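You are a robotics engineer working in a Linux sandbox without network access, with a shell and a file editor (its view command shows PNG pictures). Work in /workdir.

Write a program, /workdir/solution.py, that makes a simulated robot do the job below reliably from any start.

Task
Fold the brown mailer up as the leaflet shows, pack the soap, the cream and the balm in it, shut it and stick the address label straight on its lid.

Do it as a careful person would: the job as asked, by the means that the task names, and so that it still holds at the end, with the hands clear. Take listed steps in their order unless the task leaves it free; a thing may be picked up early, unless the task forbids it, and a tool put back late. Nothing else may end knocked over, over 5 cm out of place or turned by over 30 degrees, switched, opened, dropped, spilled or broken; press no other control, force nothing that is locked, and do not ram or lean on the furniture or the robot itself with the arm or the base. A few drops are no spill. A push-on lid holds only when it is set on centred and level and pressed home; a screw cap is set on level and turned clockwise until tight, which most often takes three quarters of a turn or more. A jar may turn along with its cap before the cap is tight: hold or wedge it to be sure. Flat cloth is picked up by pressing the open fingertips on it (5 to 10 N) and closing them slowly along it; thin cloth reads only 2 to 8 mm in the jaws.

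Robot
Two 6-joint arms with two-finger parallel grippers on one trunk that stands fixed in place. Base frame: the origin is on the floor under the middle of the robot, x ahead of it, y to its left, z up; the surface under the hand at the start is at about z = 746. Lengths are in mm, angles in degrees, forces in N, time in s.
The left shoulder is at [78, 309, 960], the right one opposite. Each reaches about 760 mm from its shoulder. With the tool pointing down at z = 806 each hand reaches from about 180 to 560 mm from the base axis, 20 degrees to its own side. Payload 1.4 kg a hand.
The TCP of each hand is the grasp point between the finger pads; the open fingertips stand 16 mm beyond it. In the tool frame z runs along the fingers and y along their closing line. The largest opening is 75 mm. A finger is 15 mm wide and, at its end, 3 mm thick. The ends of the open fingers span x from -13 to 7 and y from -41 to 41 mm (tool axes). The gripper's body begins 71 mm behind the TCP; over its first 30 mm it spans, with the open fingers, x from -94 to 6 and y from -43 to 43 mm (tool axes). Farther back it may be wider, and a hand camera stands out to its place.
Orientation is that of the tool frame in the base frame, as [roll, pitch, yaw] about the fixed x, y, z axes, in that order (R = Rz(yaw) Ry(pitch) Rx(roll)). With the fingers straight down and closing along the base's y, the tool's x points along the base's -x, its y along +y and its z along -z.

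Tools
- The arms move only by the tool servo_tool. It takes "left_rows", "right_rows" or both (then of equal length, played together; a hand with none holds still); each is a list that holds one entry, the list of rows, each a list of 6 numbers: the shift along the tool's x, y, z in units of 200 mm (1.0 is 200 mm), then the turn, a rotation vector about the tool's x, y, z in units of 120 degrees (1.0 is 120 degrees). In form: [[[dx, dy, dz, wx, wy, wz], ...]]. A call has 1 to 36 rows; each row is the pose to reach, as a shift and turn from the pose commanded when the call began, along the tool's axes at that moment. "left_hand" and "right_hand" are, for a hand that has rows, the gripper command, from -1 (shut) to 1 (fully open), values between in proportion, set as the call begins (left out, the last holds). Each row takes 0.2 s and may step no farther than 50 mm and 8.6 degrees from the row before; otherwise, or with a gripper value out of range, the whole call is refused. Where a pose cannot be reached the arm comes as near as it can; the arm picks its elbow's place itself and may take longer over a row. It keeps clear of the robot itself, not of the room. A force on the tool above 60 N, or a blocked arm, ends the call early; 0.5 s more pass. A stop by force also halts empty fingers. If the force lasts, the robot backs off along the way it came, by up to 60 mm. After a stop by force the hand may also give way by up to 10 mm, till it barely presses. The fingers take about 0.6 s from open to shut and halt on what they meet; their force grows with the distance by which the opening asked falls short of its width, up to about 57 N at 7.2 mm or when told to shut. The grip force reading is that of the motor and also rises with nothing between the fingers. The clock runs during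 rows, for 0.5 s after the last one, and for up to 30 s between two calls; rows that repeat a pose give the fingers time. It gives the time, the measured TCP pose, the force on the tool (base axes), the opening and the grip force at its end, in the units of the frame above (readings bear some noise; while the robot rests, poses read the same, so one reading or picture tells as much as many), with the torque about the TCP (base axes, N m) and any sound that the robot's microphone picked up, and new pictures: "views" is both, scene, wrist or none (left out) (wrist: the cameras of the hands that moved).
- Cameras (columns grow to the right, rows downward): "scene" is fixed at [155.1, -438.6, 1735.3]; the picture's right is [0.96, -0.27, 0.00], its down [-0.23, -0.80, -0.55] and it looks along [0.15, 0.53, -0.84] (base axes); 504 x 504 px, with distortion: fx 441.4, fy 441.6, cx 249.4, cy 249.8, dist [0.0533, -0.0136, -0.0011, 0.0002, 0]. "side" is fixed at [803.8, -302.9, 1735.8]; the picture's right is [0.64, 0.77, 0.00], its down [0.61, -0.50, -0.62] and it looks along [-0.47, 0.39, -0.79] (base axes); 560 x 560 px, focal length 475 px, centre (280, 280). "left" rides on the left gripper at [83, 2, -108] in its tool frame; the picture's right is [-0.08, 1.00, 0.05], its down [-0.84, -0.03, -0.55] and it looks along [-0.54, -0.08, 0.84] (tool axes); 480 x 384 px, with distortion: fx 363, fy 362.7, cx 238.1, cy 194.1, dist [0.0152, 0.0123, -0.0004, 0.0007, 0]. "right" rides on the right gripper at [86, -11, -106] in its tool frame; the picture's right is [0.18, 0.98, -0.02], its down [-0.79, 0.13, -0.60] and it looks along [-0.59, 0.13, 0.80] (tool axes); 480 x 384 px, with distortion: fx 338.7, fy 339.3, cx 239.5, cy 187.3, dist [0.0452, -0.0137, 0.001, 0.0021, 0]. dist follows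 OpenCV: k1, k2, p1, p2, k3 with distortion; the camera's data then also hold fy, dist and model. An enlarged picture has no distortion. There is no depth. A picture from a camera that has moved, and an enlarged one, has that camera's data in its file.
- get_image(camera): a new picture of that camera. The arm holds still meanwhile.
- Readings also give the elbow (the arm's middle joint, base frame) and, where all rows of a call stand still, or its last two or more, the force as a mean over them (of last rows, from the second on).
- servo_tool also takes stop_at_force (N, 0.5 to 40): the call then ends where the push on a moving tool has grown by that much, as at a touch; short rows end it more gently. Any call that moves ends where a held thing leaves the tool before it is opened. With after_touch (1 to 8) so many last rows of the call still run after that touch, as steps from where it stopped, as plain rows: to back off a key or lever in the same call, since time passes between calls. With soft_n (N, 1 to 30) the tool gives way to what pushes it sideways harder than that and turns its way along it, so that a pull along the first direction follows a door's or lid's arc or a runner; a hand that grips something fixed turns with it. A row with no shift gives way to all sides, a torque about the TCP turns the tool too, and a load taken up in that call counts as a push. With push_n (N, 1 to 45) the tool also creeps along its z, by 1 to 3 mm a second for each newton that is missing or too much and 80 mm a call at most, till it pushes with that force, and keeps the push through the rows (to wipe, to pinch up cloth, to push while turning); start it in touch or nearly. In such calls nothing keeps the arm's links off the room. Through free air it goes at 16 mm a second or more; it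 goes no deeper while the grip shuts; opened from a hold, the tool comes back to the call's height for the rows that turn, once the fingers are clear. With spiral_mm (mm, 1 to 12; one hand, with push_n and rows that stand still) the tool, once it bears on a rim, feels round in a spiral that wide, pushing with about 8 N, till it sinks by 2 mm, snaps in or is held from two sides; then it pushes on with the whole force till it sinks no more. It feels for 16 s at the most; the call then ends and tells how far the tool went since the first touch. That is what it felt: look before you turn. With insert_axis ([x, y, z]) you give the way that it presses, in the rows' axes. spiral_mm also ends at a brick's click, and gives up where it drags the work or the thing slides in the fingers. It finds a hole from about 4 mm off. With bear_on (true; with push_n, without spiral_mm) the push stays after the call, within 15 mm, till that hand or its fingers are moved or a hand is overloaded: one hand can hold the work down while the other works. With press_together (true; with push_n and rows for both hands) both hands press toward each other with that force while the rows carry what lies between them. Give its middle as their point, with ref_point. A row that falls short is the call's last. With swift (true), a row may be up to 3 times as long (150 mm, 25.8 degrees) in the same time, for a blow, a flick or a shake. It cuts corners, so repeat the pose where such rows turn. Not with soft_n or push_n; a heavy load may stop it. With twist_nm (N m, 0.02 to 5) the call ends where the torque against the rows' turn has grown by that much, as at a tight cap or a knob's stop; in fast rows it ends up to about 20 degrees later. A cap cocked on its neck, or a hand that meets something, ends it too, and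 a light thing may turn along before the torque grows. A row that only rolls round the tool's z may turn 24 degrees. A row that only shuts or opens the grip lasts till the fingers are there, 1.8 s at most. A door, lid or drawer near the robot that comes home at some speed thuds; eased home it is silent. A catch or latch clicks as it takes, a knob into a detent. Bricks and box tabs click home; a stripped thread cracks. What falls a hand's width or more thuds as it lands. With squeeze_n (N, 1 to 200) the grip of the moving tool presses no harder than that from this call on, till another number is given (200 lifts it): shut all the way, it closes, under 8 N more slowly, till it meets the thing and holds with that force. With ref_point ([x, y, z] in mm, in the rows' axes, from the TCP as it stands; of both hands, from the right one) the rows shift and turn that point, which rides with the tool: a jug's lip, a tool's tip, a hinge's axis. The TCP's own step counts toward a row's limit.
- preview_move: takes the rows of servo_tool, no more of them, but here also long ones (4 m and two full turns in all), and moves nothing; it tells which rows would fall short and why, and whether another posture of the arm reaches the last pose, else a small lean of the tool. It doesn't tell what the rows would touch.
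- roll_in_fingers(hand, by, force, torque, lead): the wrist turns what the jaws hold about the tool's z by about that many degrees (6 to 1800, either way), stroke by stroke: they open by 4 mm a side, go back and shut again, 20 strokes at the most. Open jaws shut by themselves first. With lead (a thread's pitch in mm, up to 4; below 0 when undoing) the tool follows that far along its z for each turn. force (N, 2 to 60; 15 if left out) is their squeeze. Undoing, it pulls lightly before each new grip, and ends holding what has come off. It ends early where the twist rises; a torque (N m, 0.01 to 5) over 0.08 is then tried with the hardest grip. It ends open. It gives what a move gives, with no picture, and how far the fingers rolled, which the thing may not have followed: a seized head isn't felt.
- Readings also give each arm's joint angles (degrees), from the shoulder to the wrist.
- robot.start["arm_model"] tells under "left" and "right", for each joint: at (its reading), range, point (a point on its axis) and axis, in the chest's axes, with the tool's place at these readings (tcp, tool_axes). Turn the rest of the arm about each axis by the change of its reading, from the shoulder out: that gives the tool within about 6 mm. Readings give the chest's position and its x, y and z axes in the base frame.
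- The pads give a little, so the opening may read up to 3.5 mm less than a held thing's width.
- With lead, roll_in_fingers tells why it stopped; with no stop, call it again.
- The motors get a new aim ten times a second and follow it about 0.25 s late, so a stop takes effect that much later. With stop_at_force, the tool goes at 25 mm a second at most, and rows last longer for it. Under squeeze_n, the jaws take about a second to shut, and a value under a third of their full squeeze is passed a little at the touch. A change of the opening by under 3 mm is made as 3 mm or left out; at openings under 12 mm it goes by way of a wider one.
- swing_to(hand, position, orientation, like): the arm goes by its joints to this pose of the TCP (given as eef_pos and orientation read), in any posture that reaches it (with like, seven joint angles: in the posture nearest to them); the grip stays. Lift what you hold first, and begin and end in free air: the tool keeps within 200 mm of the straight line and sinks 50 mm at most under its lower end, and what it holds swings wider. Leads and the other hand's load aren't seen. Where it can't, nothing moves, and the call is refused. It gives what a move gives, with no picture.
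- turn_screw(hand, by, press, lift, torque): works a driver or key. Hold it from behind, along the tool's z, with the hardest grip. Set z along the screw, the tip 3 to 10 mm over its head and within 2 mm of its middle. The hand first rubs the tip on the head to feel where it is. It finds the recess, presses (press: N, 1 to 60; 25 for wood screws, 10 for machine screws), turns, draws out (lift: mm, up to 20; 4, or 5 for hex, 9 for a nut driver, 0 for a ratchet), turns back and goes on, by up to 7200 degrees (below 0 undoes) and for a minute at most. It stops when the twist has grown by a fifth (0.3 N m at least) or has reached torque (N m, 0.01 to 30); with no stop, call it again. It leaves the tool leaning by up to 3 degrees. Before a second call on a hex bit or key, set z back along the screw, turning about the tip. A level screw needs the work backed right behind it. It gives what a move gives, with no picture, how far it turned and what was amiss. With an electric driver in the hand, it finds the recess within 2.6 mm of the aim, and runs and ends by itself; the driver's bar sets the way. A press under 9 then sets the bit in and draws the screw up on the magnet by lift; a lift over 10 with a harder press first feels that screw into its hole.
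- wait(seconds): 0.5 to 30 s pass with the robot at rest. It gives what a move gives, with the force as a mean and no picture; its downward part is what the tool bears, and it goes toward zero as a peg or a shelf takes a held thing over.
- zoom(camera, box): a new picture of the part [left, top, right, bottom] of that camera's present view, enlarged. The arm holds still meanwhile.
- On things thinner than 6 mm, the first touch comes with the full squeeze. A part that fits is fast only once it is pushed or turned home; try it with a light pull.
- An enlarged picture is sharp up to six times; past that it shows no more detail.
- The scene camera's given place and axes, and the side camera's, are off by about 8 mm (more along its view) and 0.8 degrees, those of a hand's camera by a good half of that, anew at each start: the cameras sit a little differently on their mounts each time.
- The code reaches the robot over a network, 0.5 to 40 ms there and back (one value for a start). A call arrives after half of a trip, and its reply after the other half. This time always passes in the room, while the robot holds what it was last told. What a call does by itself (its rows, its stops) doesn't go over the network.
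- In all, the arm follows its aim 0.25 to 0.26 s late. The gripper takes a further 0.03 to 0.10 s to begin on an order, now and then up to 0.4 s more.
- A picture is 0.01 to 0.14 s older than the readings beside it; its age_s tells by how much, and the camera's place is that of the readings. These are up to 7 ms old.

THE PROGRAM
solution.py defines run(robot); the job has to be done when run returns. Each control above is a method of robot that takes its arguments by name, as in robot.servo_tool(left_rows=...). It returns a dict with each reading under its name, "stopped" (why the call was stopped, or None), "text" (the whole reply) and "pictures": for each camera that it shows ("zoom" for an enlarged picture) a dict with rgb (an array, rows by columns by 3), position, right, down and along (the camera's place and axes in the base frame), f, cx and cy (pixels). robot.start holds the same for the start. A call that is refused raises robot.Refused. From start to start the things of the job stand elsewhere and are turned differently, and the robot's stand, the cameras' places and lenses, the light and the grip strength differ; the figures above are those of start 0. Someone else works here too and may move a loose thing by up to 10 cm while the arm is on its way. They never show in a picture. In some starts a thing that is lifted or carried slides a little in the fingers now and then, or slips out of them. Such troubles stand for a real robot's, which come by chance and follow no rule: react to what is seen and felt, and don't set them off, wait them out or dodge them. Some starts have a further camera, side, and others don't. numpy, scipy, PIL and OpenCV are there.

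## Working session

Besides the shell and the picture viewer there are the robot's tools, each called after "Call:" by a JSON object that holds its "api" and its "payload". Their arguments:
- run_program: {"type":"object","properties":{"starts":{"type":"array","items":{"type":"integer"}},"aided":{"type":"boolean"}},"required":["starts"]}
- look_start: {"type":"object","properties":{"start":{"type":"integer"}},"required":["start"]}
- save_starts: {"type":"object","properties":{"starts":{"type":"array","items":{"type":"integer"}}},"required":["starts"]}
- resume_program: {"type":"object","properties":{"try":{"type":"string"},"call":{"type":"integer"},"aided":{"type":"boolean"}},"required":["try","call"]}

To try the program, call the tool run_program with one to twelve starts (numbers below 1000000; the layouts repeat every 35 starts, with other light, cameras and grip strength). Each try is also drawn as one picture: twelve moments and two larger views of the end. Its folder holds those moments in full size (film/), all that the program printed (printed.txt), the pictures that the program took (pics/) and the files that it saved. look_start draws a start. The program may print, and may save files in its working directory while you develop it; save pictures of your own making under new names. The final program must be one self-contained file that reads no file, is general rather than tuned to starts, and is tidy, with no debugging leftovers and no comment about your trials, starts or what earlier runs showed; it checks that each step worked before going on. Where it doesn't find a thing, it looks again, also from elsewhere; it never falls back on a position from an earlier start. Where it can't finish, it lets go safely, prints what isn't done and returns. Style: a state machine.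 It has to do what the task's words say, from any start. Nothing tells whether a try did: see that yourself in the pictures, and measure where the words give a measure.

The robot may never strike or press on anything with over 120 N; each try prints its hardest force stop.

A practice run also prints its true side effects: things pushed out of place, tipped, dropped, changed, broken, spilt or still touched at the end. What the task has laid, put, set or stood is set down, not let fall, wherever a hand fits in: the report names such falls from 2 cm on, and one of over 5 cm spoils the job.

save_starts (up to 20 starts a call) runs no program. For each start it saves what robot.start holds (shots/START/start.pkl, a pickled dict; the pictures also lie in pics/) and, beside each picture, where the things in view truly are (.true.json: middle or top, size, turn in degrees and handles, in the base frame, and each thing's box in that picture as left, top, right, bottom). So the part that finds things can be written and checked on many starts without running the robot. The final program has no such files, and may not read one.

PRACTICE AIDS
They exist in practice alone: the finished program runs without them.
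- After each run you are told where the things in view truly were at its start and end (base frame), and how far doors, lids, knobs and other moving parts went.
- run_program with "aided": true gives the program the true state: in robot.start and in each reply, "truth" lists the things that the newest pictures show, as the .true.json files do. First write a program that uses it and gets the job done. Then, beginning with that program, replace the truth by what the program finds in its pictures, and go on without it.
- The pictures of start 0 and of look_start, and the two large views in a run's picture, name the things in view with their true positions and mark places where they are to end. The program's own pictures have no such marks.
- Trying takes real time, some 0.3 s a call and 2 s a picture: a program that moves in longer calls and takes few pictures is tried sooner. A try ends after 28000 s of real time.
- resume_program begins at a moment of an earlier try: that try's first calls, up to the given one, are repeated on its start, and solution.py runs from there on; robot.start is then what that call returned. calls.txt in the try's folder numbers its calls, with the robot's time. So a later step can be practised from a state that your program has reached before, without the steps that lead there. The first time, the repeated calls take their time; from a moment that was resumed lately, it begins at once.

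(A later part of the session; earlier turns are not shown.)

```bash
cd /workdir && wc -l src/*.py && cat exp/e13.py
```

```text
  154 src/a_kin.py
  312 src/b_card.py
  310 src/c_rig.py
  137 src/d_plan.py
  159 src/e_survey.py
  147 src/f_moves.py
  146 src/h_walls.py
   71 src/i_sides.py
   94 src/z_dev.py
 1530 total
def main(robot):
    job=revive(SideFolder,robot); rig=job.rig; true_obstacles(job)
    job.angles.update({'back':60,'front':78,'left back ear':94,'left front ear':71,'right back ear':76,'right front ear':86})
    job.hold('right',-8,-45,24)
    job.crease('left','back',(165,70),2,97,'lid',0.5); job.angles['back']=80; true_look(job); checkpoint(job,'ready')
    job.raise_flap('left'); job.angles.update({'left outer':48,'left top':25,'left inner':8}); true_look(job); checkpoint(job,'flap up')
    job.roll_flap('left'); job.park('left'); snap(job,130,at=(0,60,40)); checkpoint(job,'rolled')
```

Call:
{"api": "resume_program", "payload": {"try": "039_start31", "call": 135, "aided": true}}

```text
start 31: the program ran to its end; ended at 371 s after 18 calls; force stops 0; side effects: order is still touched; picture: runs/040_start31/film.png
truly, at the start (base frame, mm): brown mailer middle [376.0, -38.0, 746.0], turned -91.0 degrees; soap middle [579.0, 367.0, 759.0], turned -118.0 degrees; brown mailer inside top [380.0, -38.0, 747.0], turned -91.0 degrees; cream middle [484.0, 358.0, 760.0], turned 49.0 degrees; balm middle [420.0, 368.0, 759.0], turned -140.0 degrees; address label middle [374.0, -398.0, 819.0], turned -81.0 degrees; label feeder middle [399.0, -394.0, 782.0], turned -81.0 degrees; teal t-shirt middle [297.0, -599.0, 781.0], its own corners (two of the hem, then the upper outer ends) [[291.0, -678.0, 746.0], [285.0, -605.0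, 746.0], [393.0, -556.0, 745.0], [210.0, -647.0, 745.0]], the middle of its top edge [315.0, -516.0, 749.0], 19% lying open; brown mailer right inner wall middle [374.0, -237.0, 746.0], turned to 0.0 degrees (shut 90.0, open 0.0); brown mailer right wall top middle [374.0, -203.0, 746.0], turned to 0.0 degrees (shut 90.0, open 0.0); washcloth middle [508.0, -575.0, 766.0], its own corners [[493.0, -622.0, 747.0], [571.0, -539.0, 747.0], [474.0, -552.0, 784.0], [410.0, -638.0, 747.0]], 28% lying open; brown mailer right front ear middle [288.0, -157.0, 746.0], turned to -0.0 degrees (shut 90.0, open 0.0); brown mailer right outer wall middle [375.0, -168.0, 746.0], turned to -0.0 degrees (shut 90.0, open 0.0); order board middle [484.0, 379.0, 747.0], turned -88.0 degrees; brown mailer right back ear middle [462.0, -159.0, 746.0], turned to 0.0 degrees (shut 90.0, open 0.0); left drawer of the table middle [431.0, 290.0, 649.0], slid to 0.0 (shut 0.0, open 310.0)
truly, at the end (base frame, mm): brown mailer middle [367.0, -36.0, 746.0], turned -84.0 degrees; soap middle [579.0, 367.0, 759.0], turned -118.0 degrees; brown mailer inside top [371.0, -35.0, 747.0], turned -84.0 degrees; cream middle [484.0, 358.0, 760.0], turned 49.0 degrees; balm middle [420.0, 368.0, 759.0], turned -140.0 degrees; address label middle [374.0, -398.0, 819.0], turned -81.0 degrees; brown mailer right front ear middle [340.0, -136.0, 781.0], turned to 86.2 degrees (shut 90.0, open 0.0); brown mailer right back ear middle [418.0, -132.0, 781.0], turned to 76.5 degrees (shut 90.0, open 0.0); brown mailer right outer wall middle [381.0, -165.0, 746.0], turned to 0.0 degrees (shut 90.0, open 0.0); brown mailer front wall middle [305.0, -42.0, 776.0], turned to 77.9 degrees (shut 90.0, open 0.0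); brown mailer back wall middle [431.0, -29.0, 777.0], turned to 76.8 degrees (shut 90.0, open 0.0); brown mailer left inner wall middle [346.0, 162.0, 748.0], turned to 4.3 degrees (shut 90.0, open 0.0); brown mailer left wall top middle [350.0, 128.0, 746.0], turned to 0.2 degrees (shut 90.0, open 0.0); brown mailer left front ear middle [317.0, 63.0, 780.0], turned to 70.9 degrees (shut 90.0, open 0.0); brown mailer left outer wall middle [354.0, 94.0, 746.0], turned to 0.0 degrees (shut 90.0, open 0.0); brown mailer left lid wing middle [440.0, 83.0, 861.0], turned to -5.3 degrees (shut 90.0, open 0.0)
truly, parts that move: brown mailer right inner wall turns from 90 (shut) to 0 (open) degrees: 0 at the start, -0.4 to 0 on the way, -0.4 at the end; brown mailer right wall top turns from 90 (shut) to 0 (open) degrees: 0 at the start, 0 to 0.4 on the way, 0.3 at the end; brown mailer right front ear turns from 90 (shut) to 0 (open) degrees: -0 at the start, -1 to 145.1 on the way, 86.2 at the end; brown mailer right outer wall turns from 90 (shut) to 0 (open) degrees: -0 at the start, -0 to -0 on the way, 0 at the end; brown mailer right back ear turns from 90 (shut) to 0 (open) degrees: 0 at the start, -0.9 to 130.4 on the way, 76.5 at the end; left drawer of the table slides from 0 (shut) to 310 (open) mm: 0 at the start, 0 to 0 on the way, 0 at the end; brown mailer front wall turns from 90 (shut) to 0 (open) degrees: 82.3 at the start, 77.9 to 82.3 on the way, 77.9 at the end; brown mailer left front ear turns from 90 (shut) to 0 (open) degrees: -1 at the start, -1 to 147.4 on the way, 70.9 at the end
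```

```bash
cd /workdir && tools/nn; cat src/i_sides.py; python3 tools/show.py -c 3 -s 400
```

```text
[137 330s] search left 2 [12. 3.2]
[139 338s] back l at [ 61.6 73.4 106.2] err [12.1 3.4 -3.9] box[367, -34] yaw6 Llid wing=-5 Rfront ear=86 Rback ear=76 front=78 back=77 Lback ear=94
[141 341s] back l at [126.4 71.2 83.6] err [ 1.9 1.2 -4.3] box[367, -34] yaw6 Rfront ear=86 Rback ear=76 front=78 Llid wing=-5 back=77 Lback ear=94
[142 342s] look [-11. -1. 7.] box[367, -34] yaw6 Rfront ear=86 Rback ear=76 front=78 Llid wing=-5 back=77 Lback ear=94
[145 351s] rubbed l at [ 4.8 211.3 17.7] err [ 6.8 -17.7 3.4] w 49.90 box[367, -34] yaw6 Rfront ear=86 Rback ear=76 front=78 back=77 Lback ear=94 Lfront ear=71
[148 356s] wedged l at [ -2. 233.2 1.4] err [ 0. 10.7 0.4] w 49.90 box[367, -34] yaw6 Rfront ear=86 Rback ear=76 front=78 back=77 Lfront ear=71
[150 362s] flap up l at [-5.6 33.8 81.1] err [-3.6 3.2 -5. ] w 30.40 box[367, -36] yaw6 Rfront ear=86 Rback ear=76 front=78 back=77 Lback ear=94 Lfront ear=71 Llid wing=-5
[152 370s] flap eased l at [ -3.2 173. 85.2] err [-1.2 -0.7 -0.5] w 30.40 box[367, -36] yaw6 Rfront ear=86 Rback ear=76 front=78 back=77 Linner=4 Lfront ear=71 Llid wing=-5
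[153 371s] look [ 0. -2. 0.] box[367, -36] yaw6 Rfront ear=86 Rback ear=76 front=78 back=77 Linner=4 Lfront ear=71 Llid wing=-5
[153 371s] wall 74 cpu 2
ck_142.pkl ck_153.pkl from h_walls import *  # DEV


# ---------------------------------------------------------------- the double side walls

def polar(length, angle):
    return length * vec(math.cos(math.radians(angle)), math.sin(math.radians(angle)))


def on_flap(outer, roll, along):
    """How far out from the side crease, and how high, a point on the inner wall's outer face is."""
    return (polar(TOP_AT - WIDTH, outer) + polar(INNER_AT - TOP_AT, outer + roll / 2) + polar(along, outer + roll)
            + polar(MID, outer + roll - 90) + (0, MID))


class SideFolder(WallFolder):

    def raise_flap(self, hand):
        """Carry the side flap up by its edge until the outer wall stands and the inner wall leans in."""
        s, opening = SIGN[hand], 30
        crease = self.rim("bottom", (-2, s * WIDTH), s * 90)
        length = INNER_END - INNER_AT

        def at(lean, outer, roll):
            tilt = np.interp(outer, (10, 90), (45, 25))
            tip = on_flap(outer, roll, length) - polar(15, max(outer + roll, 90 - tilt))
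            return fork(crease, s, opening, tilt, -lean * min(1, outer / 60), tip[0], max(tip[1], 4))

        steps = ((10, 8), (25, 12), (45, 16), (65, 22), (82, 32), (92, 50), (94, 75))
        lean, = self.choose(hand, [(b / 200, (b,)) for b in range(0, 41, 5)],
                            [(lambda b, k=k: at(b, *k), self.angles, opening) for k in steps[2::2]])
        self.pry(hand)
        self.rig.line(hand, [at(lean, *steps[0]) @ frame(p=(0, -s * 10, 0))], 40)
        self.shove(hand, [at(lean, *k) for k in steps[1:]], [crease[:3, :3] @ vec(0, *polar(1, sum(k) + 90)) for k in steps[1:]],
                   60, opening)
        st(self, "flap up", hand)  # TRACE
        self.rig.call("wait", seconds=5)
        self.rig.line(hand, [at(lean, *k) for k in ((85, 55), (65, 40), (45, 28), (32, 22))], 80)
        st(self, "flap eased", hand)  # TRACE

    def roll_flap(self, hand):
        """One finger rolls the inner wall over the ears, the other backs the outer wall; then they pinch."""
        s, wide = SIGN[hand], 62
        crease = self.rim("bottom", (-2, s * WIDTH), s * 90)
        outer, roll = self.angles[hand + " outer"], self.angles[hand + " top"] + self.angles[hand + " inner"]

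        def over(lean, outer, roll, tilt, off=0.0):
            tip = on_flap(outer, roll, 38) + polar(off + 1, outer + roll - 90) + polar(wide, -tilt)
            return fork(crease, s, wide, tilt, -lean, *tip)

        def astride(lean, opening, height, tilt):
            return fork(crease, s, opening, tilt, -lean, MID, height)

        steep = np.clip(112 - outer - roll, 20, 50)
        steps = [(outer, roll, steep, 10), ((outer + 85) / 2, roll + 8, steep), (86, 55, 22), (92, 80, 20), (92, 108, 15)]
        lean, = self.choose(hand, [(b / 200, (b,)) for b in range(0, 41, 5)],
                            [(lambda b: over(b, *steps[0]), self.angles, wide),
                             (lambda b: over(b, *steps[-1]), self.shape({hand + " outer": 0}), wide),
                             (lambda b: astride(b, 12, 25, 0), self.shape({hand + " outer": 0}), 30)])
        self.go(hand, over(lean, *steps[0]), wide)
        self.shove(hand, [over(lean, *k) for k in steps[1:]],
                   [crease[:3, :3] @ vec(0, *polar(2, k[0] + k[1] + 90)) for k in steps[1:]], 45)
        st(self, "over", hand); snap(self, 130, at=(0, s * 60, 40))  # TRACE
        for opening, height, tilt in ((50, 38, 10), (40, 33, 6), (30, 28, 3), (21, 26, 0), (13, 26, 0), (0, 26, 0), (13, 25, 0)):
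            self.rig.play({hand: [astride(lean, max(opening, 9), height, tilt)] * 2}, {hand: opening})
            st(self, "pinch", hand)  # TRACE
        snap(self, 130, at=(0, s * 60, 40))  # TRACE
        self.rig.grip(hand, 30)
        st(self, "open", hand)  # TRACE
        self.rig.line(hand, [shifted(self.arms[hand].goal, 70 * EZ)])
        st(self, "off", hand)  # TRACE
/workdir/runs/040_start31 0Traceback (most recent call last):
  File "/workdir/tools/show.py", line 14, in <module>
    print(run,len(ims)); sheet(ims,min(a.c,len(ims)),'/workdir/view/a.png')
                         ~~~~~^^^^^^^^^^^^^^^^^^^^^^^^^^^^^^^^^^^^^^^^^^^^^
  File "/workdir/tools/sheet.py", line 4, in sheet
    h=max(i.shape[0] for i in ims); w=max(i.shape[1] for i in ims)
ValueError: max() iterable argument is empty
```

```bash
cd /workdir && cat src/f_moves.py src/h_walls.py
```

```text
from e_survey import *  # DEV


# ---------------------------------------------------------------- planned moves

class Stop:
    """A place for the fingertips, on a face with this normal, while the mailer has these angles."""

    def __init__(self, point, normal, angles, skip=()):
        self.point, self.normal, self.angles, self.skip = point, normal, angles, skip

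    def poses(self, turns, spot=TIP):
        reach = np.abs(self.normal @ turns) @ vec(6.1, 1.9, 0)
        return poses_at(self.point + reach[:, None] * self.normal, turns, spot)


def fork(rim, way, opening, tilt, lean=0.0, out=0.0, up=0.0, depth=0.0):
    """Tool pose astride an edge, which lies so deep on the outer finger's pad. At tilt 90 the fingers
    run along the panel; way tells on which side the camera is."""
    r = rot(EX, -tilt) @ rot(EY, lean) @ leaning(0, 0, 180 if way > 0 else 0)
    return rim @ frame(r, vec(0, out, up) - r @ vec(0, way * opening / 2, TIP[2] - depth))


class Mover(Bench):
    """Moves whose hand orientation is chosen by the room there is."""

    def strain(self, hand, poses, angles, opening=0.0, skip=(), mate=True, push=np.zeros(3)):
        """Per pose: 0 with ample room, 1 where the arm just touches something or a joint is at its end."""
        arm, poses = self.arms[hand], np.asarray(poses)
        q = arm.posture(poses)[0]
        cost = np.maximum((18 - arm.chain.margin(q)) / 14, (34 - q[:, 2]) / 22)
        cost = np.maximum(cost, (16 - plate_gap(arm, q, opening, push)) / 13)
        near = np.flatnonzero(cost < 1)
        cost[cost >= 1] += 3
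        if not len(near):
            return cost
        centres, radii, _ = body_spheres(arm, poses[near], opening)
        want = np.full(len(radii), 20.0)
        spheres = hand_spheres(opening)
        want[:len(spheres)] = np.clip(0.2 * np.hypot(spheres[:, 0], spheres[:, 2] - TIP[2]), 0, 20)
        free = centres[..., 2].copy()
        low = free - radii < 250
        lying = [n for n, t in folded(angles).items() if t[2, 2] > 0.999 and t[2, 3] < 1]
        free[low] = np.minimum(free[low], card_distance(centres[low], self.place, angles, lying + list(skip)))
        for place, half in self.boxes():
            free = np.minimum(free, box_distance(centres, place, half) - 4)
        lack = ((want - free + radii) / (want + 2.5)).max(-1)
        if mate:
            theirs = self.arms[other(hand)]
            there, their_radii, _ = body_spheres(theirs, theirs.goal, theirs.opening)
            big, bigger = radii > 3, their_radii > 3
            apart = sphere_gap(centres[:, big], radii[big], there[bigger], their_radii[bigger])
            lack = np.maximum(lack, (40 - apart) / 26)
        cost[near] = np.maximum(cost[near], lack)
        return np.maximum(cost, 0)

    def plan(self, hand, stops, liking=None, opening=0.0, spot=TIP, turns=None, mate=True):
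        """One tool pose per stop, with much room and little turning from one to the next."""
        turns = self.place[:3, :3] @ (LEANINGS if turns is None else turns)
        extra = np.zeros(len(turns)) if liking is None else liking(turns)
        trail, total = [], None
        for stop in stops:
            poses = stop.poses(turns, spot)
            strain = self.strain(hand, poses, stop.angles, opening, stop.skip, mate)
            good = np.flatnonzero(strain < 1.4)
            if not len(good):
                note("no room at", len(trail), strain.min(), self.strain(hand, poses, stop.angles, opening, stop.skip, False).min())  # TRACE
                raise Failure(f"the {hand} hand has no room for its move")
            q = self.arms[hand].posture(poses[good])[0]
            cost, before = 2 * strain[good] ** 2 / (1.5 - strain[good]) + extra[good], None
            if trail:
                turn = turn_between(turns[good], trail[-1][0][:, :3, :3])
                step = turn / 150 + (turn / 50) ** 2 + 1e3 * (turn > 36)
                step += total + 1e3 * (np.abs(q[:, None, 5] - trail[-1][1][:, 5]) > 70)
                before = step.argmin(1)
                cost = cost + step.min(1)
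            total = cost
            trail.append((poses[good], q, before, strain[good]))
        if total.min() > 1e3:
            raise Failure(f"the {hand} hand has no room for its move")
        i, path, worst = total.argmin(), [], []
        for poses, _, before, strain in trail[::-1]:
            path.append(poses[i])
            worst.append(strain[i])  # TRACE
            i = None if before is None else before[i]
        note("plan", hand, [lean_of(inv(self.place) @ p) for p in path[::-1]], np.array(worst[::-1]))  # TRACE
        return path[::-1]

    def choose(self, hand, options, stages, mate=True):
        """The option whose poses have most room. Each stage is (pose of an option, angles, opening)."""
        strains = np.array([self.strain(hand, [pose(*o) for _, o in options], angles, opening, mate=mate)
                            for pose, angles, opening in stages])
        worst = strains.max(0)
        best = np.argmin(worst ** 2 + 0.2 * strains.mean(0) + 5 * (worst >= 1) + [cost for cost, _ in options])
        note("choose", hand, options[best][1], strains[:, best])  # TRACE
        if worst[best] >= 1.3:
            raise Failure(f"the {hand} hand has no room for its move")
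        return options[best][1]

    def panel(self, name, angles=None):
        return self.place @ folded(self.angles if angles is None else angles)[name]

    def face(self, panel, point, angles=None):
        """Where a point of a panel lies, and the normal of the panel's inner face."""
        t = self.panel(panel, angles)
        return apply(t, point), t[:3, 2]

    def rim(self, panel, point, heading, angles=None):
        """A frame on a panel's edge: x along the edge, y outward, z off the inner face."""
        return self.panel(panel, angles) @ placed(*point, heading - 90)

    def shape(self, changes):
        return {**self.angles, **changes}

    def hold(self, hand, u, v, force, shapes=(), opening=0.0):
        """Press the mailer on the table, clear of the shapes that it is to take. Open fingers keep it from turning."""
        if abs(v) > WIDTH:
            self.angles.update({f"{hand} {part}": 0.0 for part in ("outer", "top", "inner")})
        stop = Stop(apply(self.place, (u, v, THICK)), EZ, self.angles)
        turns = self.place[:3, :3] @ (STANCES if opening else LEANINGS[LEANINGS[:, 2, 2] < -0.7])
        poses = stop.poses(turns)
        strain = np.max([self.strain(hand, poses, self.shape(a), opening, (), False, -force * EZ)
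                         for a in shapes or [{}]], 0)
        centres, radii, _ = body_spheres(self.arms[hand], poses, opening)
        across = (radii - SIGN[hand] * (apply(inv(self.place), centres)[..., 1] - v)).max(1)
        cost = 3 * strain ** 2 + across / 60 + 2 * (1 + turns[:, 2, 2])
        pose = poses[cost.argmin()]
        note("hold", hand, lean_of(inv(self.place) @ pose), strain[cost.argmin()])  # TRACE
        if strain[cost.argmin()] >= 1.3:
            raise Failure(f"the {hand} hand has no room to hold the mailer")
        raised = math.sin(math.radians(self.angles.get("bottom", 0))) * max(u + DEPTH, 0)
        self.go(hand, shifted(pose, (20 + raised) * EZ), opening, [pose], 40)
        self.rig.press(hand, -force * EZ)

    def lift_off(self, hand, height=25):
        self.rig.press(hand, np.zeros(3), 2)
        self.rig.line(hand, [shifted(self.arms[hand].goal, height * EZ)], 60)

    def shove(self, hand, poses, pushes, speed=60, grip=None):
        """Go through the poses while the fingertips exert the push that belongs to each."""
        arm = self.arms[hand]
        path, forces = [arm.goal], [arm.push]
        for pose, push in zip(poses, pushes):
            leg = through(path[-1], [pose], speed)
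            path += leg
            forces += list(np.linspace(forces[-1], push, len(leg) + 1)[1:])
        self.rig.play({hand: path[1:]}, None if grip is None else {hand: grip}, {hand: forces[1:]})
from f_moves import *  # DEV


# ---------------------------------------------------------------- front and back walls, ears

OVERBEND = 140.0


class WallFolder(Mover):
    """Card springs back by about two fifths, so each crease is held far beyond square until it sets."""

    def flap_rim(self, side, u, outer=0.0, roll=0.0):
        angles = {side + " outer": outer, side + " top": roll / 2, side + " inner": roll / 2}
        return self.rim(side + " inner", (u, SIGN[side] * INNER_END), SIGN[side] * 90, angles)

    def pry(self, hand):
        """Get a fingertip under the side flap: rub its edge up a little, then slide in along the table."""
        arm, way, opening = self.arms[hand], SIGN[hand], 50
        rim, spot = self.flap_rim(hand, -2), vec(0, way * opening / 2, TIP[2])
        inward = -rim[:3, 1]

        def at(out, up, tilt):
            return fork(rim, way, opening, tilt, 0, out, up + 1.9 * math.sin(math.radians(tilt)))

        def table():
            self.rig.press(hand, -3 * EZ, 2)
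            return apply(arm.pose, spot)[2] - apply(arm.goal, spot)[2] + 0.3

        self.go(hand, at(5, 22, 12), opening, [at(5, 0, 12)], 40)
        z = table()
        steps = ([(5, 0.6, 0, 0)] * 2 + [(3, 0.6, 0, 0), (1, 0.6, 1, 0)] + [(-0.5, 0.6, 2, 0)] * 2
                 + [(-0.5, 0, 2.5, -4)] * 2 + [(-0.5, 0, 4.5, -1)] * 2 + [(-0.5, k, 4.5, 0.3) for k in (3, 6, 9, 12, 12)])
        self.rig.play({hand: [at(out, z + up, 12) for out, up, _, _ in steps]}, None,
                      {hand: [push * inward + lift * EZ for _, _, push, lift in steps]})
        st(self, "rubbed", hand, spot)  # TRACE
        self.rig.line(hand, [at(6, 11, 12), at(6, 8, 45), at(6, 0, 45)], 50)
        z = table()
        self.rig.play({hand: [at(out, z, 45) for out in (6, 4, 2, 0, -2, -4, -6, -7)]}, None,
                      {hand: [0 * inward, inward, 2 * inward - 0.3 * EZ]})
        st(self, "wedged", hand, spot)  # TRACE

    def tipping(self, angle):
        return self.panel("bottom", {"bottom": angle}) @ inv(self.place)

    def tip_up(self):
        """Take the left flap and swing the blank up round its front crease, so that the lid leaves the table."""
        hand, swing = "left", 65

        def grasp(roll, lean, opening=THICK):
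            return fork(self.flap_rim(hand, 28, 0, roll), 1, opening, 90, lean, depth=24)

        roll, lean = self.choose(
            hand, [(abs(r - 60) / 200 + abs(b) / 100, (r, b)) for r in range(40, 91, 10) for b in range(-10, 31, 10)],
            [(lambda r, b, a=a: self.tipping(a) @ grasp(r, b), {}, THICK) for a in (0, 20, 40, swing)], mate=False)
        self.pry(hand)
        self.rig.line(hand, [fork(self.flap_rim(hand, -2), 1, 50, 48, 0, -18, 9),
                             shifted(grasp(40, lean, 50), -9 * EZ)], 40)
        st(self, "under", hand)  # TRACE
        self.rig.play({hand: [shifted(grasp(40, lean, w), -k * EZ)
                              for w, k in ((34, 9), (18, 9), (3, 8), (3, 4), (3, 0))]}, {hand: 0})
        st(self, "gripped", hand)  # TRACE
        if self.arms[hand].opening < 1:
            raise Failure("the side flap did not come off the table")
        self.rig.line(hand, [grasp(r, lean) for r in np.arange(40, roll + 1, 10)], 50)
        self.lift_off("right", 12)
        self.hold("right", -88, -45, 18, [{}, {"bottom": swing, "front": swing}])
        self.rig.line(hand, [self.tipping(a) @ grasp(roll, lean) for a in np.arange(5, swing + 1, 5)], 60)
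        st(self, "swung", hand)  # TRACE
        self.rig.call("wait", seconds=6)
        self.rig.line(hand, [self.tipping(a) @ grasp(roll, lean) for a in np.arange(swing - 5, 24, -5)], 60)
        self.rig.grip(hand, 30)
        self.rig.line(hand, [self.arms[hand].goal @ frame(p=(0, 0, -50))])
        st(self, "released", hand)  # TRACE

    def behind(self, panel, point, changes, off=0.0):
        """A stop on the outer face of a panel, in the shape that the mailer has after these changes."""
        angles = self.shape(changes)
        place, normal = self.face(panel, (*point, -off), angles)
        return Stop(place, -normal, angles)

    def raise_back(self):
        """Prop the lid on the left fingers, press the bottom down and swing the back wall upright."""
        stops = [self.behind("lid", (138, 78), {"left wing": 40})] + [
            self.behind("lid", (150, 78), {"bottom": 0, "back": a, "left wing": w})
            for a, w in ((44, 40), (62, 20), (80, 0), (98, 0))]
        poses = self.plan("left", stops, mate=False)
        low = shifted(poses[0], -10 * EZ)
        self.go("left", shifted(low, 80 * self.place[:3, 1]), 0, [low, shifted(low, 6 * EZ)])
        self.lift_off("right", 12)
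        self.hold("right", -15, 25, 26, [{"bottom": 0, "back": a} for a in (90, 100)])
        self.shove("left", poses[1:], [-2.5 * s.normal for s in stops[1:]], 35)
        st(self, "raised", "left")  # TRACE
        self.rig.call("wait", seconds=6)
        self.rig.line("left", poses[-2:0:-1], 80)
        self.lift_off("right", 12)
        st(self, "let go", "left")  # TRACE

    def crease(self, hand, name, point, force, end, panel=None, seconds=10):
        """Push on a panel's outer face until its crease is at the end angle, let it set, and ease it back."""
        now = self.angles.get(name, 0.0)
        steps = np.linspace(now, end, 1 + math.ceil((end - now) / 24))
        stops = [self.behind(panel or name, point, {name: a}, 9 * (a == now)) for a in steps]
        poses = self.plan(hand, stops)
        self.go(hand, poses[0], 0)
        self.shove(hand, poses, [-force * s.normal * min(1, (a - now) / 90) for s, a in zip(stops, steps)], 35)
        st(self, name, hand)  # TRACE
        self.rig.call("wait", seconds=seconds)
        rest = max(0, np.searchsorted(steps, 0.6 * end - 8) - 1)
        self.rig.line(hand, poses[rest:-1][::-1], 80)
        self.angles[name] = 0.57 * end
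        st(self, name, hand)  # TRACE

    def set_back(self):
        self.hold("right", 0, -188, 36, [{"back": a} for a in range(70, 145, 8)], 72)
        self.crease("left", "back", (144, 72), 3.5, 146, "lid")

    def set_front(self):
        """Carry the front wall's edge up on an open finger, then push it on over with the fingertip."""
        hand, opening = "left", 26
        crease = self.rim("bottom", (-DEPTH, 26), 180)
        steps = [self.angles["front"] - 8] + [a for a in range(45, 151, 15) if a > self.angles["front"] + 5]

        def at(way, tilt, lean, angle, out=0.0):
            edge = 62.6 * vec(math.cos(math.radians(angle)), math.sin(math.radians(angle))) + (0, MID)
            slope = math.radians(max(angle, 90 - tilt))
            tip = edge - 11 * vec(math.cos(slope), math.sin(slope))
            return fork(crease, way, opening, tilt, lean, tip[0] + MID + out, max(tip[1], 5))

        pick = self.choose(
            hand, [(abs(t - 20) / 40 + abs(b) / 100, (w, t, b)) for w in (1, -1) for t in (8, 14, 20) for b in (-20, 0, 20)],
            [(lambda w, t, b, a=a: at(w, t, b, a, 6), self.shape({"front": 0}), opening) for a in (steps[0], 90, 150)])
        first = at(*pick, steps[0], 6)
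        self.go(hand, shifted(first, 40 * EZ), opening, [first])
        poses = [at(*pick, a) for a in steps]
        self.shove(hand, poses, [max(0, a - 25) / 24 * self.panel("front", {"front": a})[:3, 2] for a in steps], 11)
        st(self, "front", hand)  # TRACE
        self.rig.call("wait", seconds=10)
        st(self, "front", hand)  # TRACE
        self.rig.line(hand, [at(*pick, a) for a in (130, 110, 90, 70)] + [shifted(at(*pick, 70), 30 * EZ)], 80)
        self.angles["front"] = 83
        st(self, "front", hand)  # TRACE

    def fold_ears(self, side):
        s = SIGN[side]
        for wall, u in (("back", 66), ("front", -66)):
            self.crease(side, f"{side} {wall} ear", (u, s * 139), 2.0, 145)
```

```bash
cd /workdir && tools/n | cut -c1-330; cat runs/040_start31/printed.txt | tail -5; cat src/z_dev.py
```

```text
[135 0s] hold right -120/22/-162 0.27
[137 330s] plan left ['81/77/-162', '74/66/-162', '74/66/-162'] [0.6 0.7 0.4]
[137 330s] search left 2 [12. 3.2]
[139 338s] back l at [ 61.6 73.4 106.2] err [12.1 3.4 -3.9] F [ 6.9 -0.2 -1.8] w 0.00 box[367, -34, 746] yaw6 tilt0 Llid wing=-5 Rfront ear=86 Rback ear=76 lid=2 front=78 back=77 Lback ear=94
[141 341s] back l at [126.4 71.2 83.6] err [ 1.9 1.2 -4.3] F [-0.8 0.9 0.6] w 0.00 box[367, -34, 746] yaw6 tilt0 Rfront ear=86 Rback ear=76 front=78 Llid wing=-5 back=77 lid=1 Lback ear=94
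[142 342s] look [-11. -1. 7.] box[367, -34, 746] yaw6 tilt0 Rfront ear=86 Rback ear=76 front=78 Llid wing=-5 back=77 lid=1 Lback ear=94
[142 342s] == CHECKPOINT ready box[367, -34, 746] yaw6 tilt0 Rfront ear=86 Rback ear=76 front=78 Llid wing=-5 back=77 lid=1 Lback ear=94
[142 342s] choose left (15,) [0. 0. 0.]
[145 351s] rubbed l at [ 4.8 211.3 17.7] err [ 6.8 -17.7 3.4] F [-1. 0.5 -0.9] w 49.90 box[367, -34, 746] yaw6 tilt0 Linner=2 Ltop=-2 Rfront ear=86 Rback ear=76 front=78 back=77 Lback ear=94 Lfront ear=71
[148 356s] wedged l at [ -2. 233.2 1.4] err [ 0. 10.7 0.4] F [0.2 8.6 4.8] w 49.90 box[367, -34, 746] yaw6 tilt0 Linner=2 Rfront ear=86 Ltop=-2 Rback ear=76 front=78 back=77 Lfront ear=71
[150 362s] flap up l at [-5.6 33.8 81.1] err [-3.6 3.2 -5. ] F [-0.2 1.1 1. ] w 30.40 box[367, -36, 746] yaw6 tilt0 Rfront ear=86 Rback ear=76 front=78 back=77 Lback ear=94 Lfront ear=71 lid=1 Llid wing=-5
[152 370s] flap eased l at [ -3.2 173. 85.2] err [-1.2 -0.7 -0.5] F [-0.1 -1.6 1.6] w 30.40 box[367, -36, 746] yaw6 tilt0 Rfront ear=86 Rback ear=76 front=78 back=77 Linner=4 Lfront ear=71 Llid wing=-5
[153 371s] look [ 0. -2. 0.] box[367, -36, 746] yaw6 tilt0 Rfront ear=86 Rback ear=76 front=78 back=77 Linner=4 Lfront ear=71 Llid wing=-5
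[153 371s] == CHECKPOINT flap up box[367, -36, 746] yaw6 tilt0 Rfront ear=86 Rback ear=76 front=78 back=77 Linner=4 Lfront ear=71 Llid wing=-5
[153 371s] choose left (40,) [4.6 0.8 1.9]
[153 371s] ckpoint(job,'rolled') | lean, = self.choose(hand, [(b / 200, (b,)) for b in range(0, 41, 5)], | [(lambda b: over(b, *steps[0]), self.angles, wide), | (lambda b: over(b, *steps[-1]), self.shape({hand + " outer": 0}), wid
[153 371s] wall 74 cpu 2

# ---------------------------------------------------------------- development only
import pickle, base64, zlib, time, traceback
np.set_printoptions(precision=1, suppress=True, linewidth=250)
DEV = dict(calls=0, log=[], notes=[], truth=None, clock=0)
def note(*a):
    DEV['notes'].append('[%d %.0fs] ' % (DEV['calls'], DEV['clock']) + ' '.join('%.2f' % x if isinstance(x, float) else str(x) for x in a))
def trace(rig, tool, args, reply):
    DEV['calls'] += 1
    DEV['clock'] = reply.get('clock', DEV['clock'])
    if 'truth' in reply: DEV['truth'] = reply['truth']
    odd = {k: v for k, v in reply.items() if v and not any(w in k for w in ('text', 'clock', 'stops so', 'stopped in', '_eef', '_orient', 'force', '_torque', '_grip', 'joint', 'elbow', 'chest', 'truth', 'pictures'))}
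    if odd and tool not in ('zoom',): note('!!', odd)
    job = DEV.get('job')
    DEV['log'].append(dict(n=DEV['calls'], tool=tool, reply=reply, pose={h: a.pose for h, a in rig.arms.items()}, goal={h: a.goal for h, a in rig.arms.items()},
        aim={h: a.aim for h, a in rig.arms.items()}, eye={h: a.eye() for h, a in rig.arms.items()}, q={h: (a.q, a.slack, a.opening) for h, a in rig.arms.items()}, fixed={c: v.pose for c, v in rig.fixed.items()},
        place=getattr(job, 'place', None), angles=dict(getattr(job, 'angles', {})), wall=time.time()))
def tr(*names):
    out = []
    for t in DEV['truth'] or []:
        n = t['name'].replace('brown mailer ', '').replace(' wall', '').replace('left ', 'L').replace('right ', 'R')
        if 'now' in t and 'mailer' in t['name'] and (abs(t['now']) > 1 or n in names): out.append('%s=%.0f' % (n, t['now']))
        if n == 'brown mailer': out.append('box%s yaw%.0f tilt%s' % ([int(v) for v in t['centre']], t['yaw'] + 90, t['tilt']))
    return 'TRUE ' + ' '.join(out)
def lean_of(p):
    z = -p[:3, 2]; heading = math.degrees(math.atan2(z[1], z[0])); tilt = math.degrees(math.acos(np.clip(z[2], -1, 1)))
    x = rot(rot(EZ, heading) @ EY, -tilt) @ p[:3, 0]
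    return '%.0f/%.0f/%.0f' % (heading, tilt, math.degrees(math.atan2(x[1], x[0])))
def true_angles():
    return {t['name'][13:].replace(' wall', '').replace('lid wing', 'wing').replace('tuck flap', 'tuck').replace('lid tuck', 'tuck'): t['now'] for t in DEV['truth'] or [] if 'now' in t and 'mailer' in t['name']}
def true_place(job):
    for t in DEV['truth'] or []:
        if t['name'] == 'brown mailer': return placed(*t['centre'][:2], t['yaw'] + 90)
def st(job, tag, h, spot=TIP):
    a = job.arms[h]; m = inv(job.place)
    note(tag, h[0], 'at', apply(m @ a.pose, spot), 'err', apply(m @ a.pose, spot) - apply(m @ a.goal, spot), 'F', a.force, 'w', a.opening, tr())
def _freeze(o):
    if isinstance(o, View):
        return ('@View', {k: (v.shape if k == 'rgb' else v) for k, v in o.__dict__.items() if k not in ('layers', 'free')})
    if isinstance(o, dict): return {k: _freeze(v) for k, v in o.items()}
    if isinstance(o, (list, tuple)): return type(o)(_freeze(v) for v in o)
    if globals().get(type(o).__name__) is type(o) and hasattr(o, '__dict__'):
        return ('@' + type(o).__name__, {k: _freeze(v) for k, v in o.__dict__.items() if k != 'robot'})
    return o
def _thaw(o):
    if isinstance(o, tuple) and len(o) == 2 and isinstance(o[0], str) and o[0][0] == '@':
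        c = globals()[o[0][1:]]; x = c.__new__(c); x.__dict__.update({k: _thaw(v) for k, v in o[1].items()})
        if c is View: x.rgb = np.zeros(x.rgb, np.uint8)
        return x
    if isinstance(o, dict): return {k: _thaw(v) for k, v in o.items()}
    if isinstance(o, (list, tuple)): return type(o)(_thaw(v) for v in o)
    return o
def checkpoint(job, name):
    pickle.dump((DEV['calls'], _freeze(job.__dict__)), open('ck_%d.pkl' % DEV['calls'], 'wb'))
    note('== CHECKPOINT', name, tr())
def revive(cls, robot):
    if not CHECKPOINT:
        job = cls(robot)
    else:
        DEV['calls'], d = pickle.loads(zlib.decompress(base64.b64decode(CHECKPOINT)))
        job = cls.__new__(cls); job.__dict__.update(_thaw(d)); job.rig.robot = robot; job.arms = job.rig.arms
    DEV['job'] = job
    for a in job.arms.values(): a.__dict__.setdefault('push', np.zeros(3))
    job.obstacles.pop('stand', None)
    return job
def snap(job, size=190, cams=('scene', 'side'), at=(30, 0, 40)):
    for c in cams:
        if c in job.rig.fixed: job.rig.close_up(c, apply(job.place, np.array(at) + size * np.r_[np.eye(3)[:2], -np.eye(3)[:2]]))
def run(robot):
    t = time.time()
    import signal
    def bark(*a): raise RuntimeError('watchdog')
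    signal.signal(signal.SIGVTALRM, bark); signal.setitimer(signal.ITIMER_VIRTUAL, 120 if "MOCK" in globals() else 900, 5)
    signal.signal(signal.SIGALRM, bark); signal.setitimer(signal.ITIMER_REAL, 3600, 5)
    try:
        main(robot)
    except Exception:
        note(" | ".join(l.strip() for l in traceback.format_exc().split("\n") if l.strip(" ~^") and "File" not in l)[-420:])
    note('wall %.0f cpu %.0f' % (time.time() - t, time.process_time()))
    open('notes.txt', 'w').write('\n'.join(DEV['notes']) + '\n')
    pickle.dump(DEV['log'], open('log.pkl', 'wb'))
def true_obstacles(job, n=31):
    T = {'goods': ((484, 365, -88), (55, 130, 26)), 'feeder': ((399, -394, -81), (60, 59, 76)), 'leaflet': ((740, -40, 0), (50, 200, 200))}
    job.obstacles = {k: (placed(*p), vec(*h)) for k, (p, h) in T.items()}
def true_look(job):
    job.rig.call('wait', seconds=0.5)
    if DEV['truth'] is None: return
    job.angles.update(true_angles())
    t = [t for t in DEV['truth'] if t['name'] == 'brown mailer'][0]
    job.angles['bottom'] = t['tilt']
    if t['tilt'] < 3:
        p = true_place(job); d = gap(job.place, p)
        if np.abs(d[:2]).max() > 2.5 or abs(d[5]) > 1.2: job.place = p
        note('look', d[[0, 1, 5]], tr())
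```

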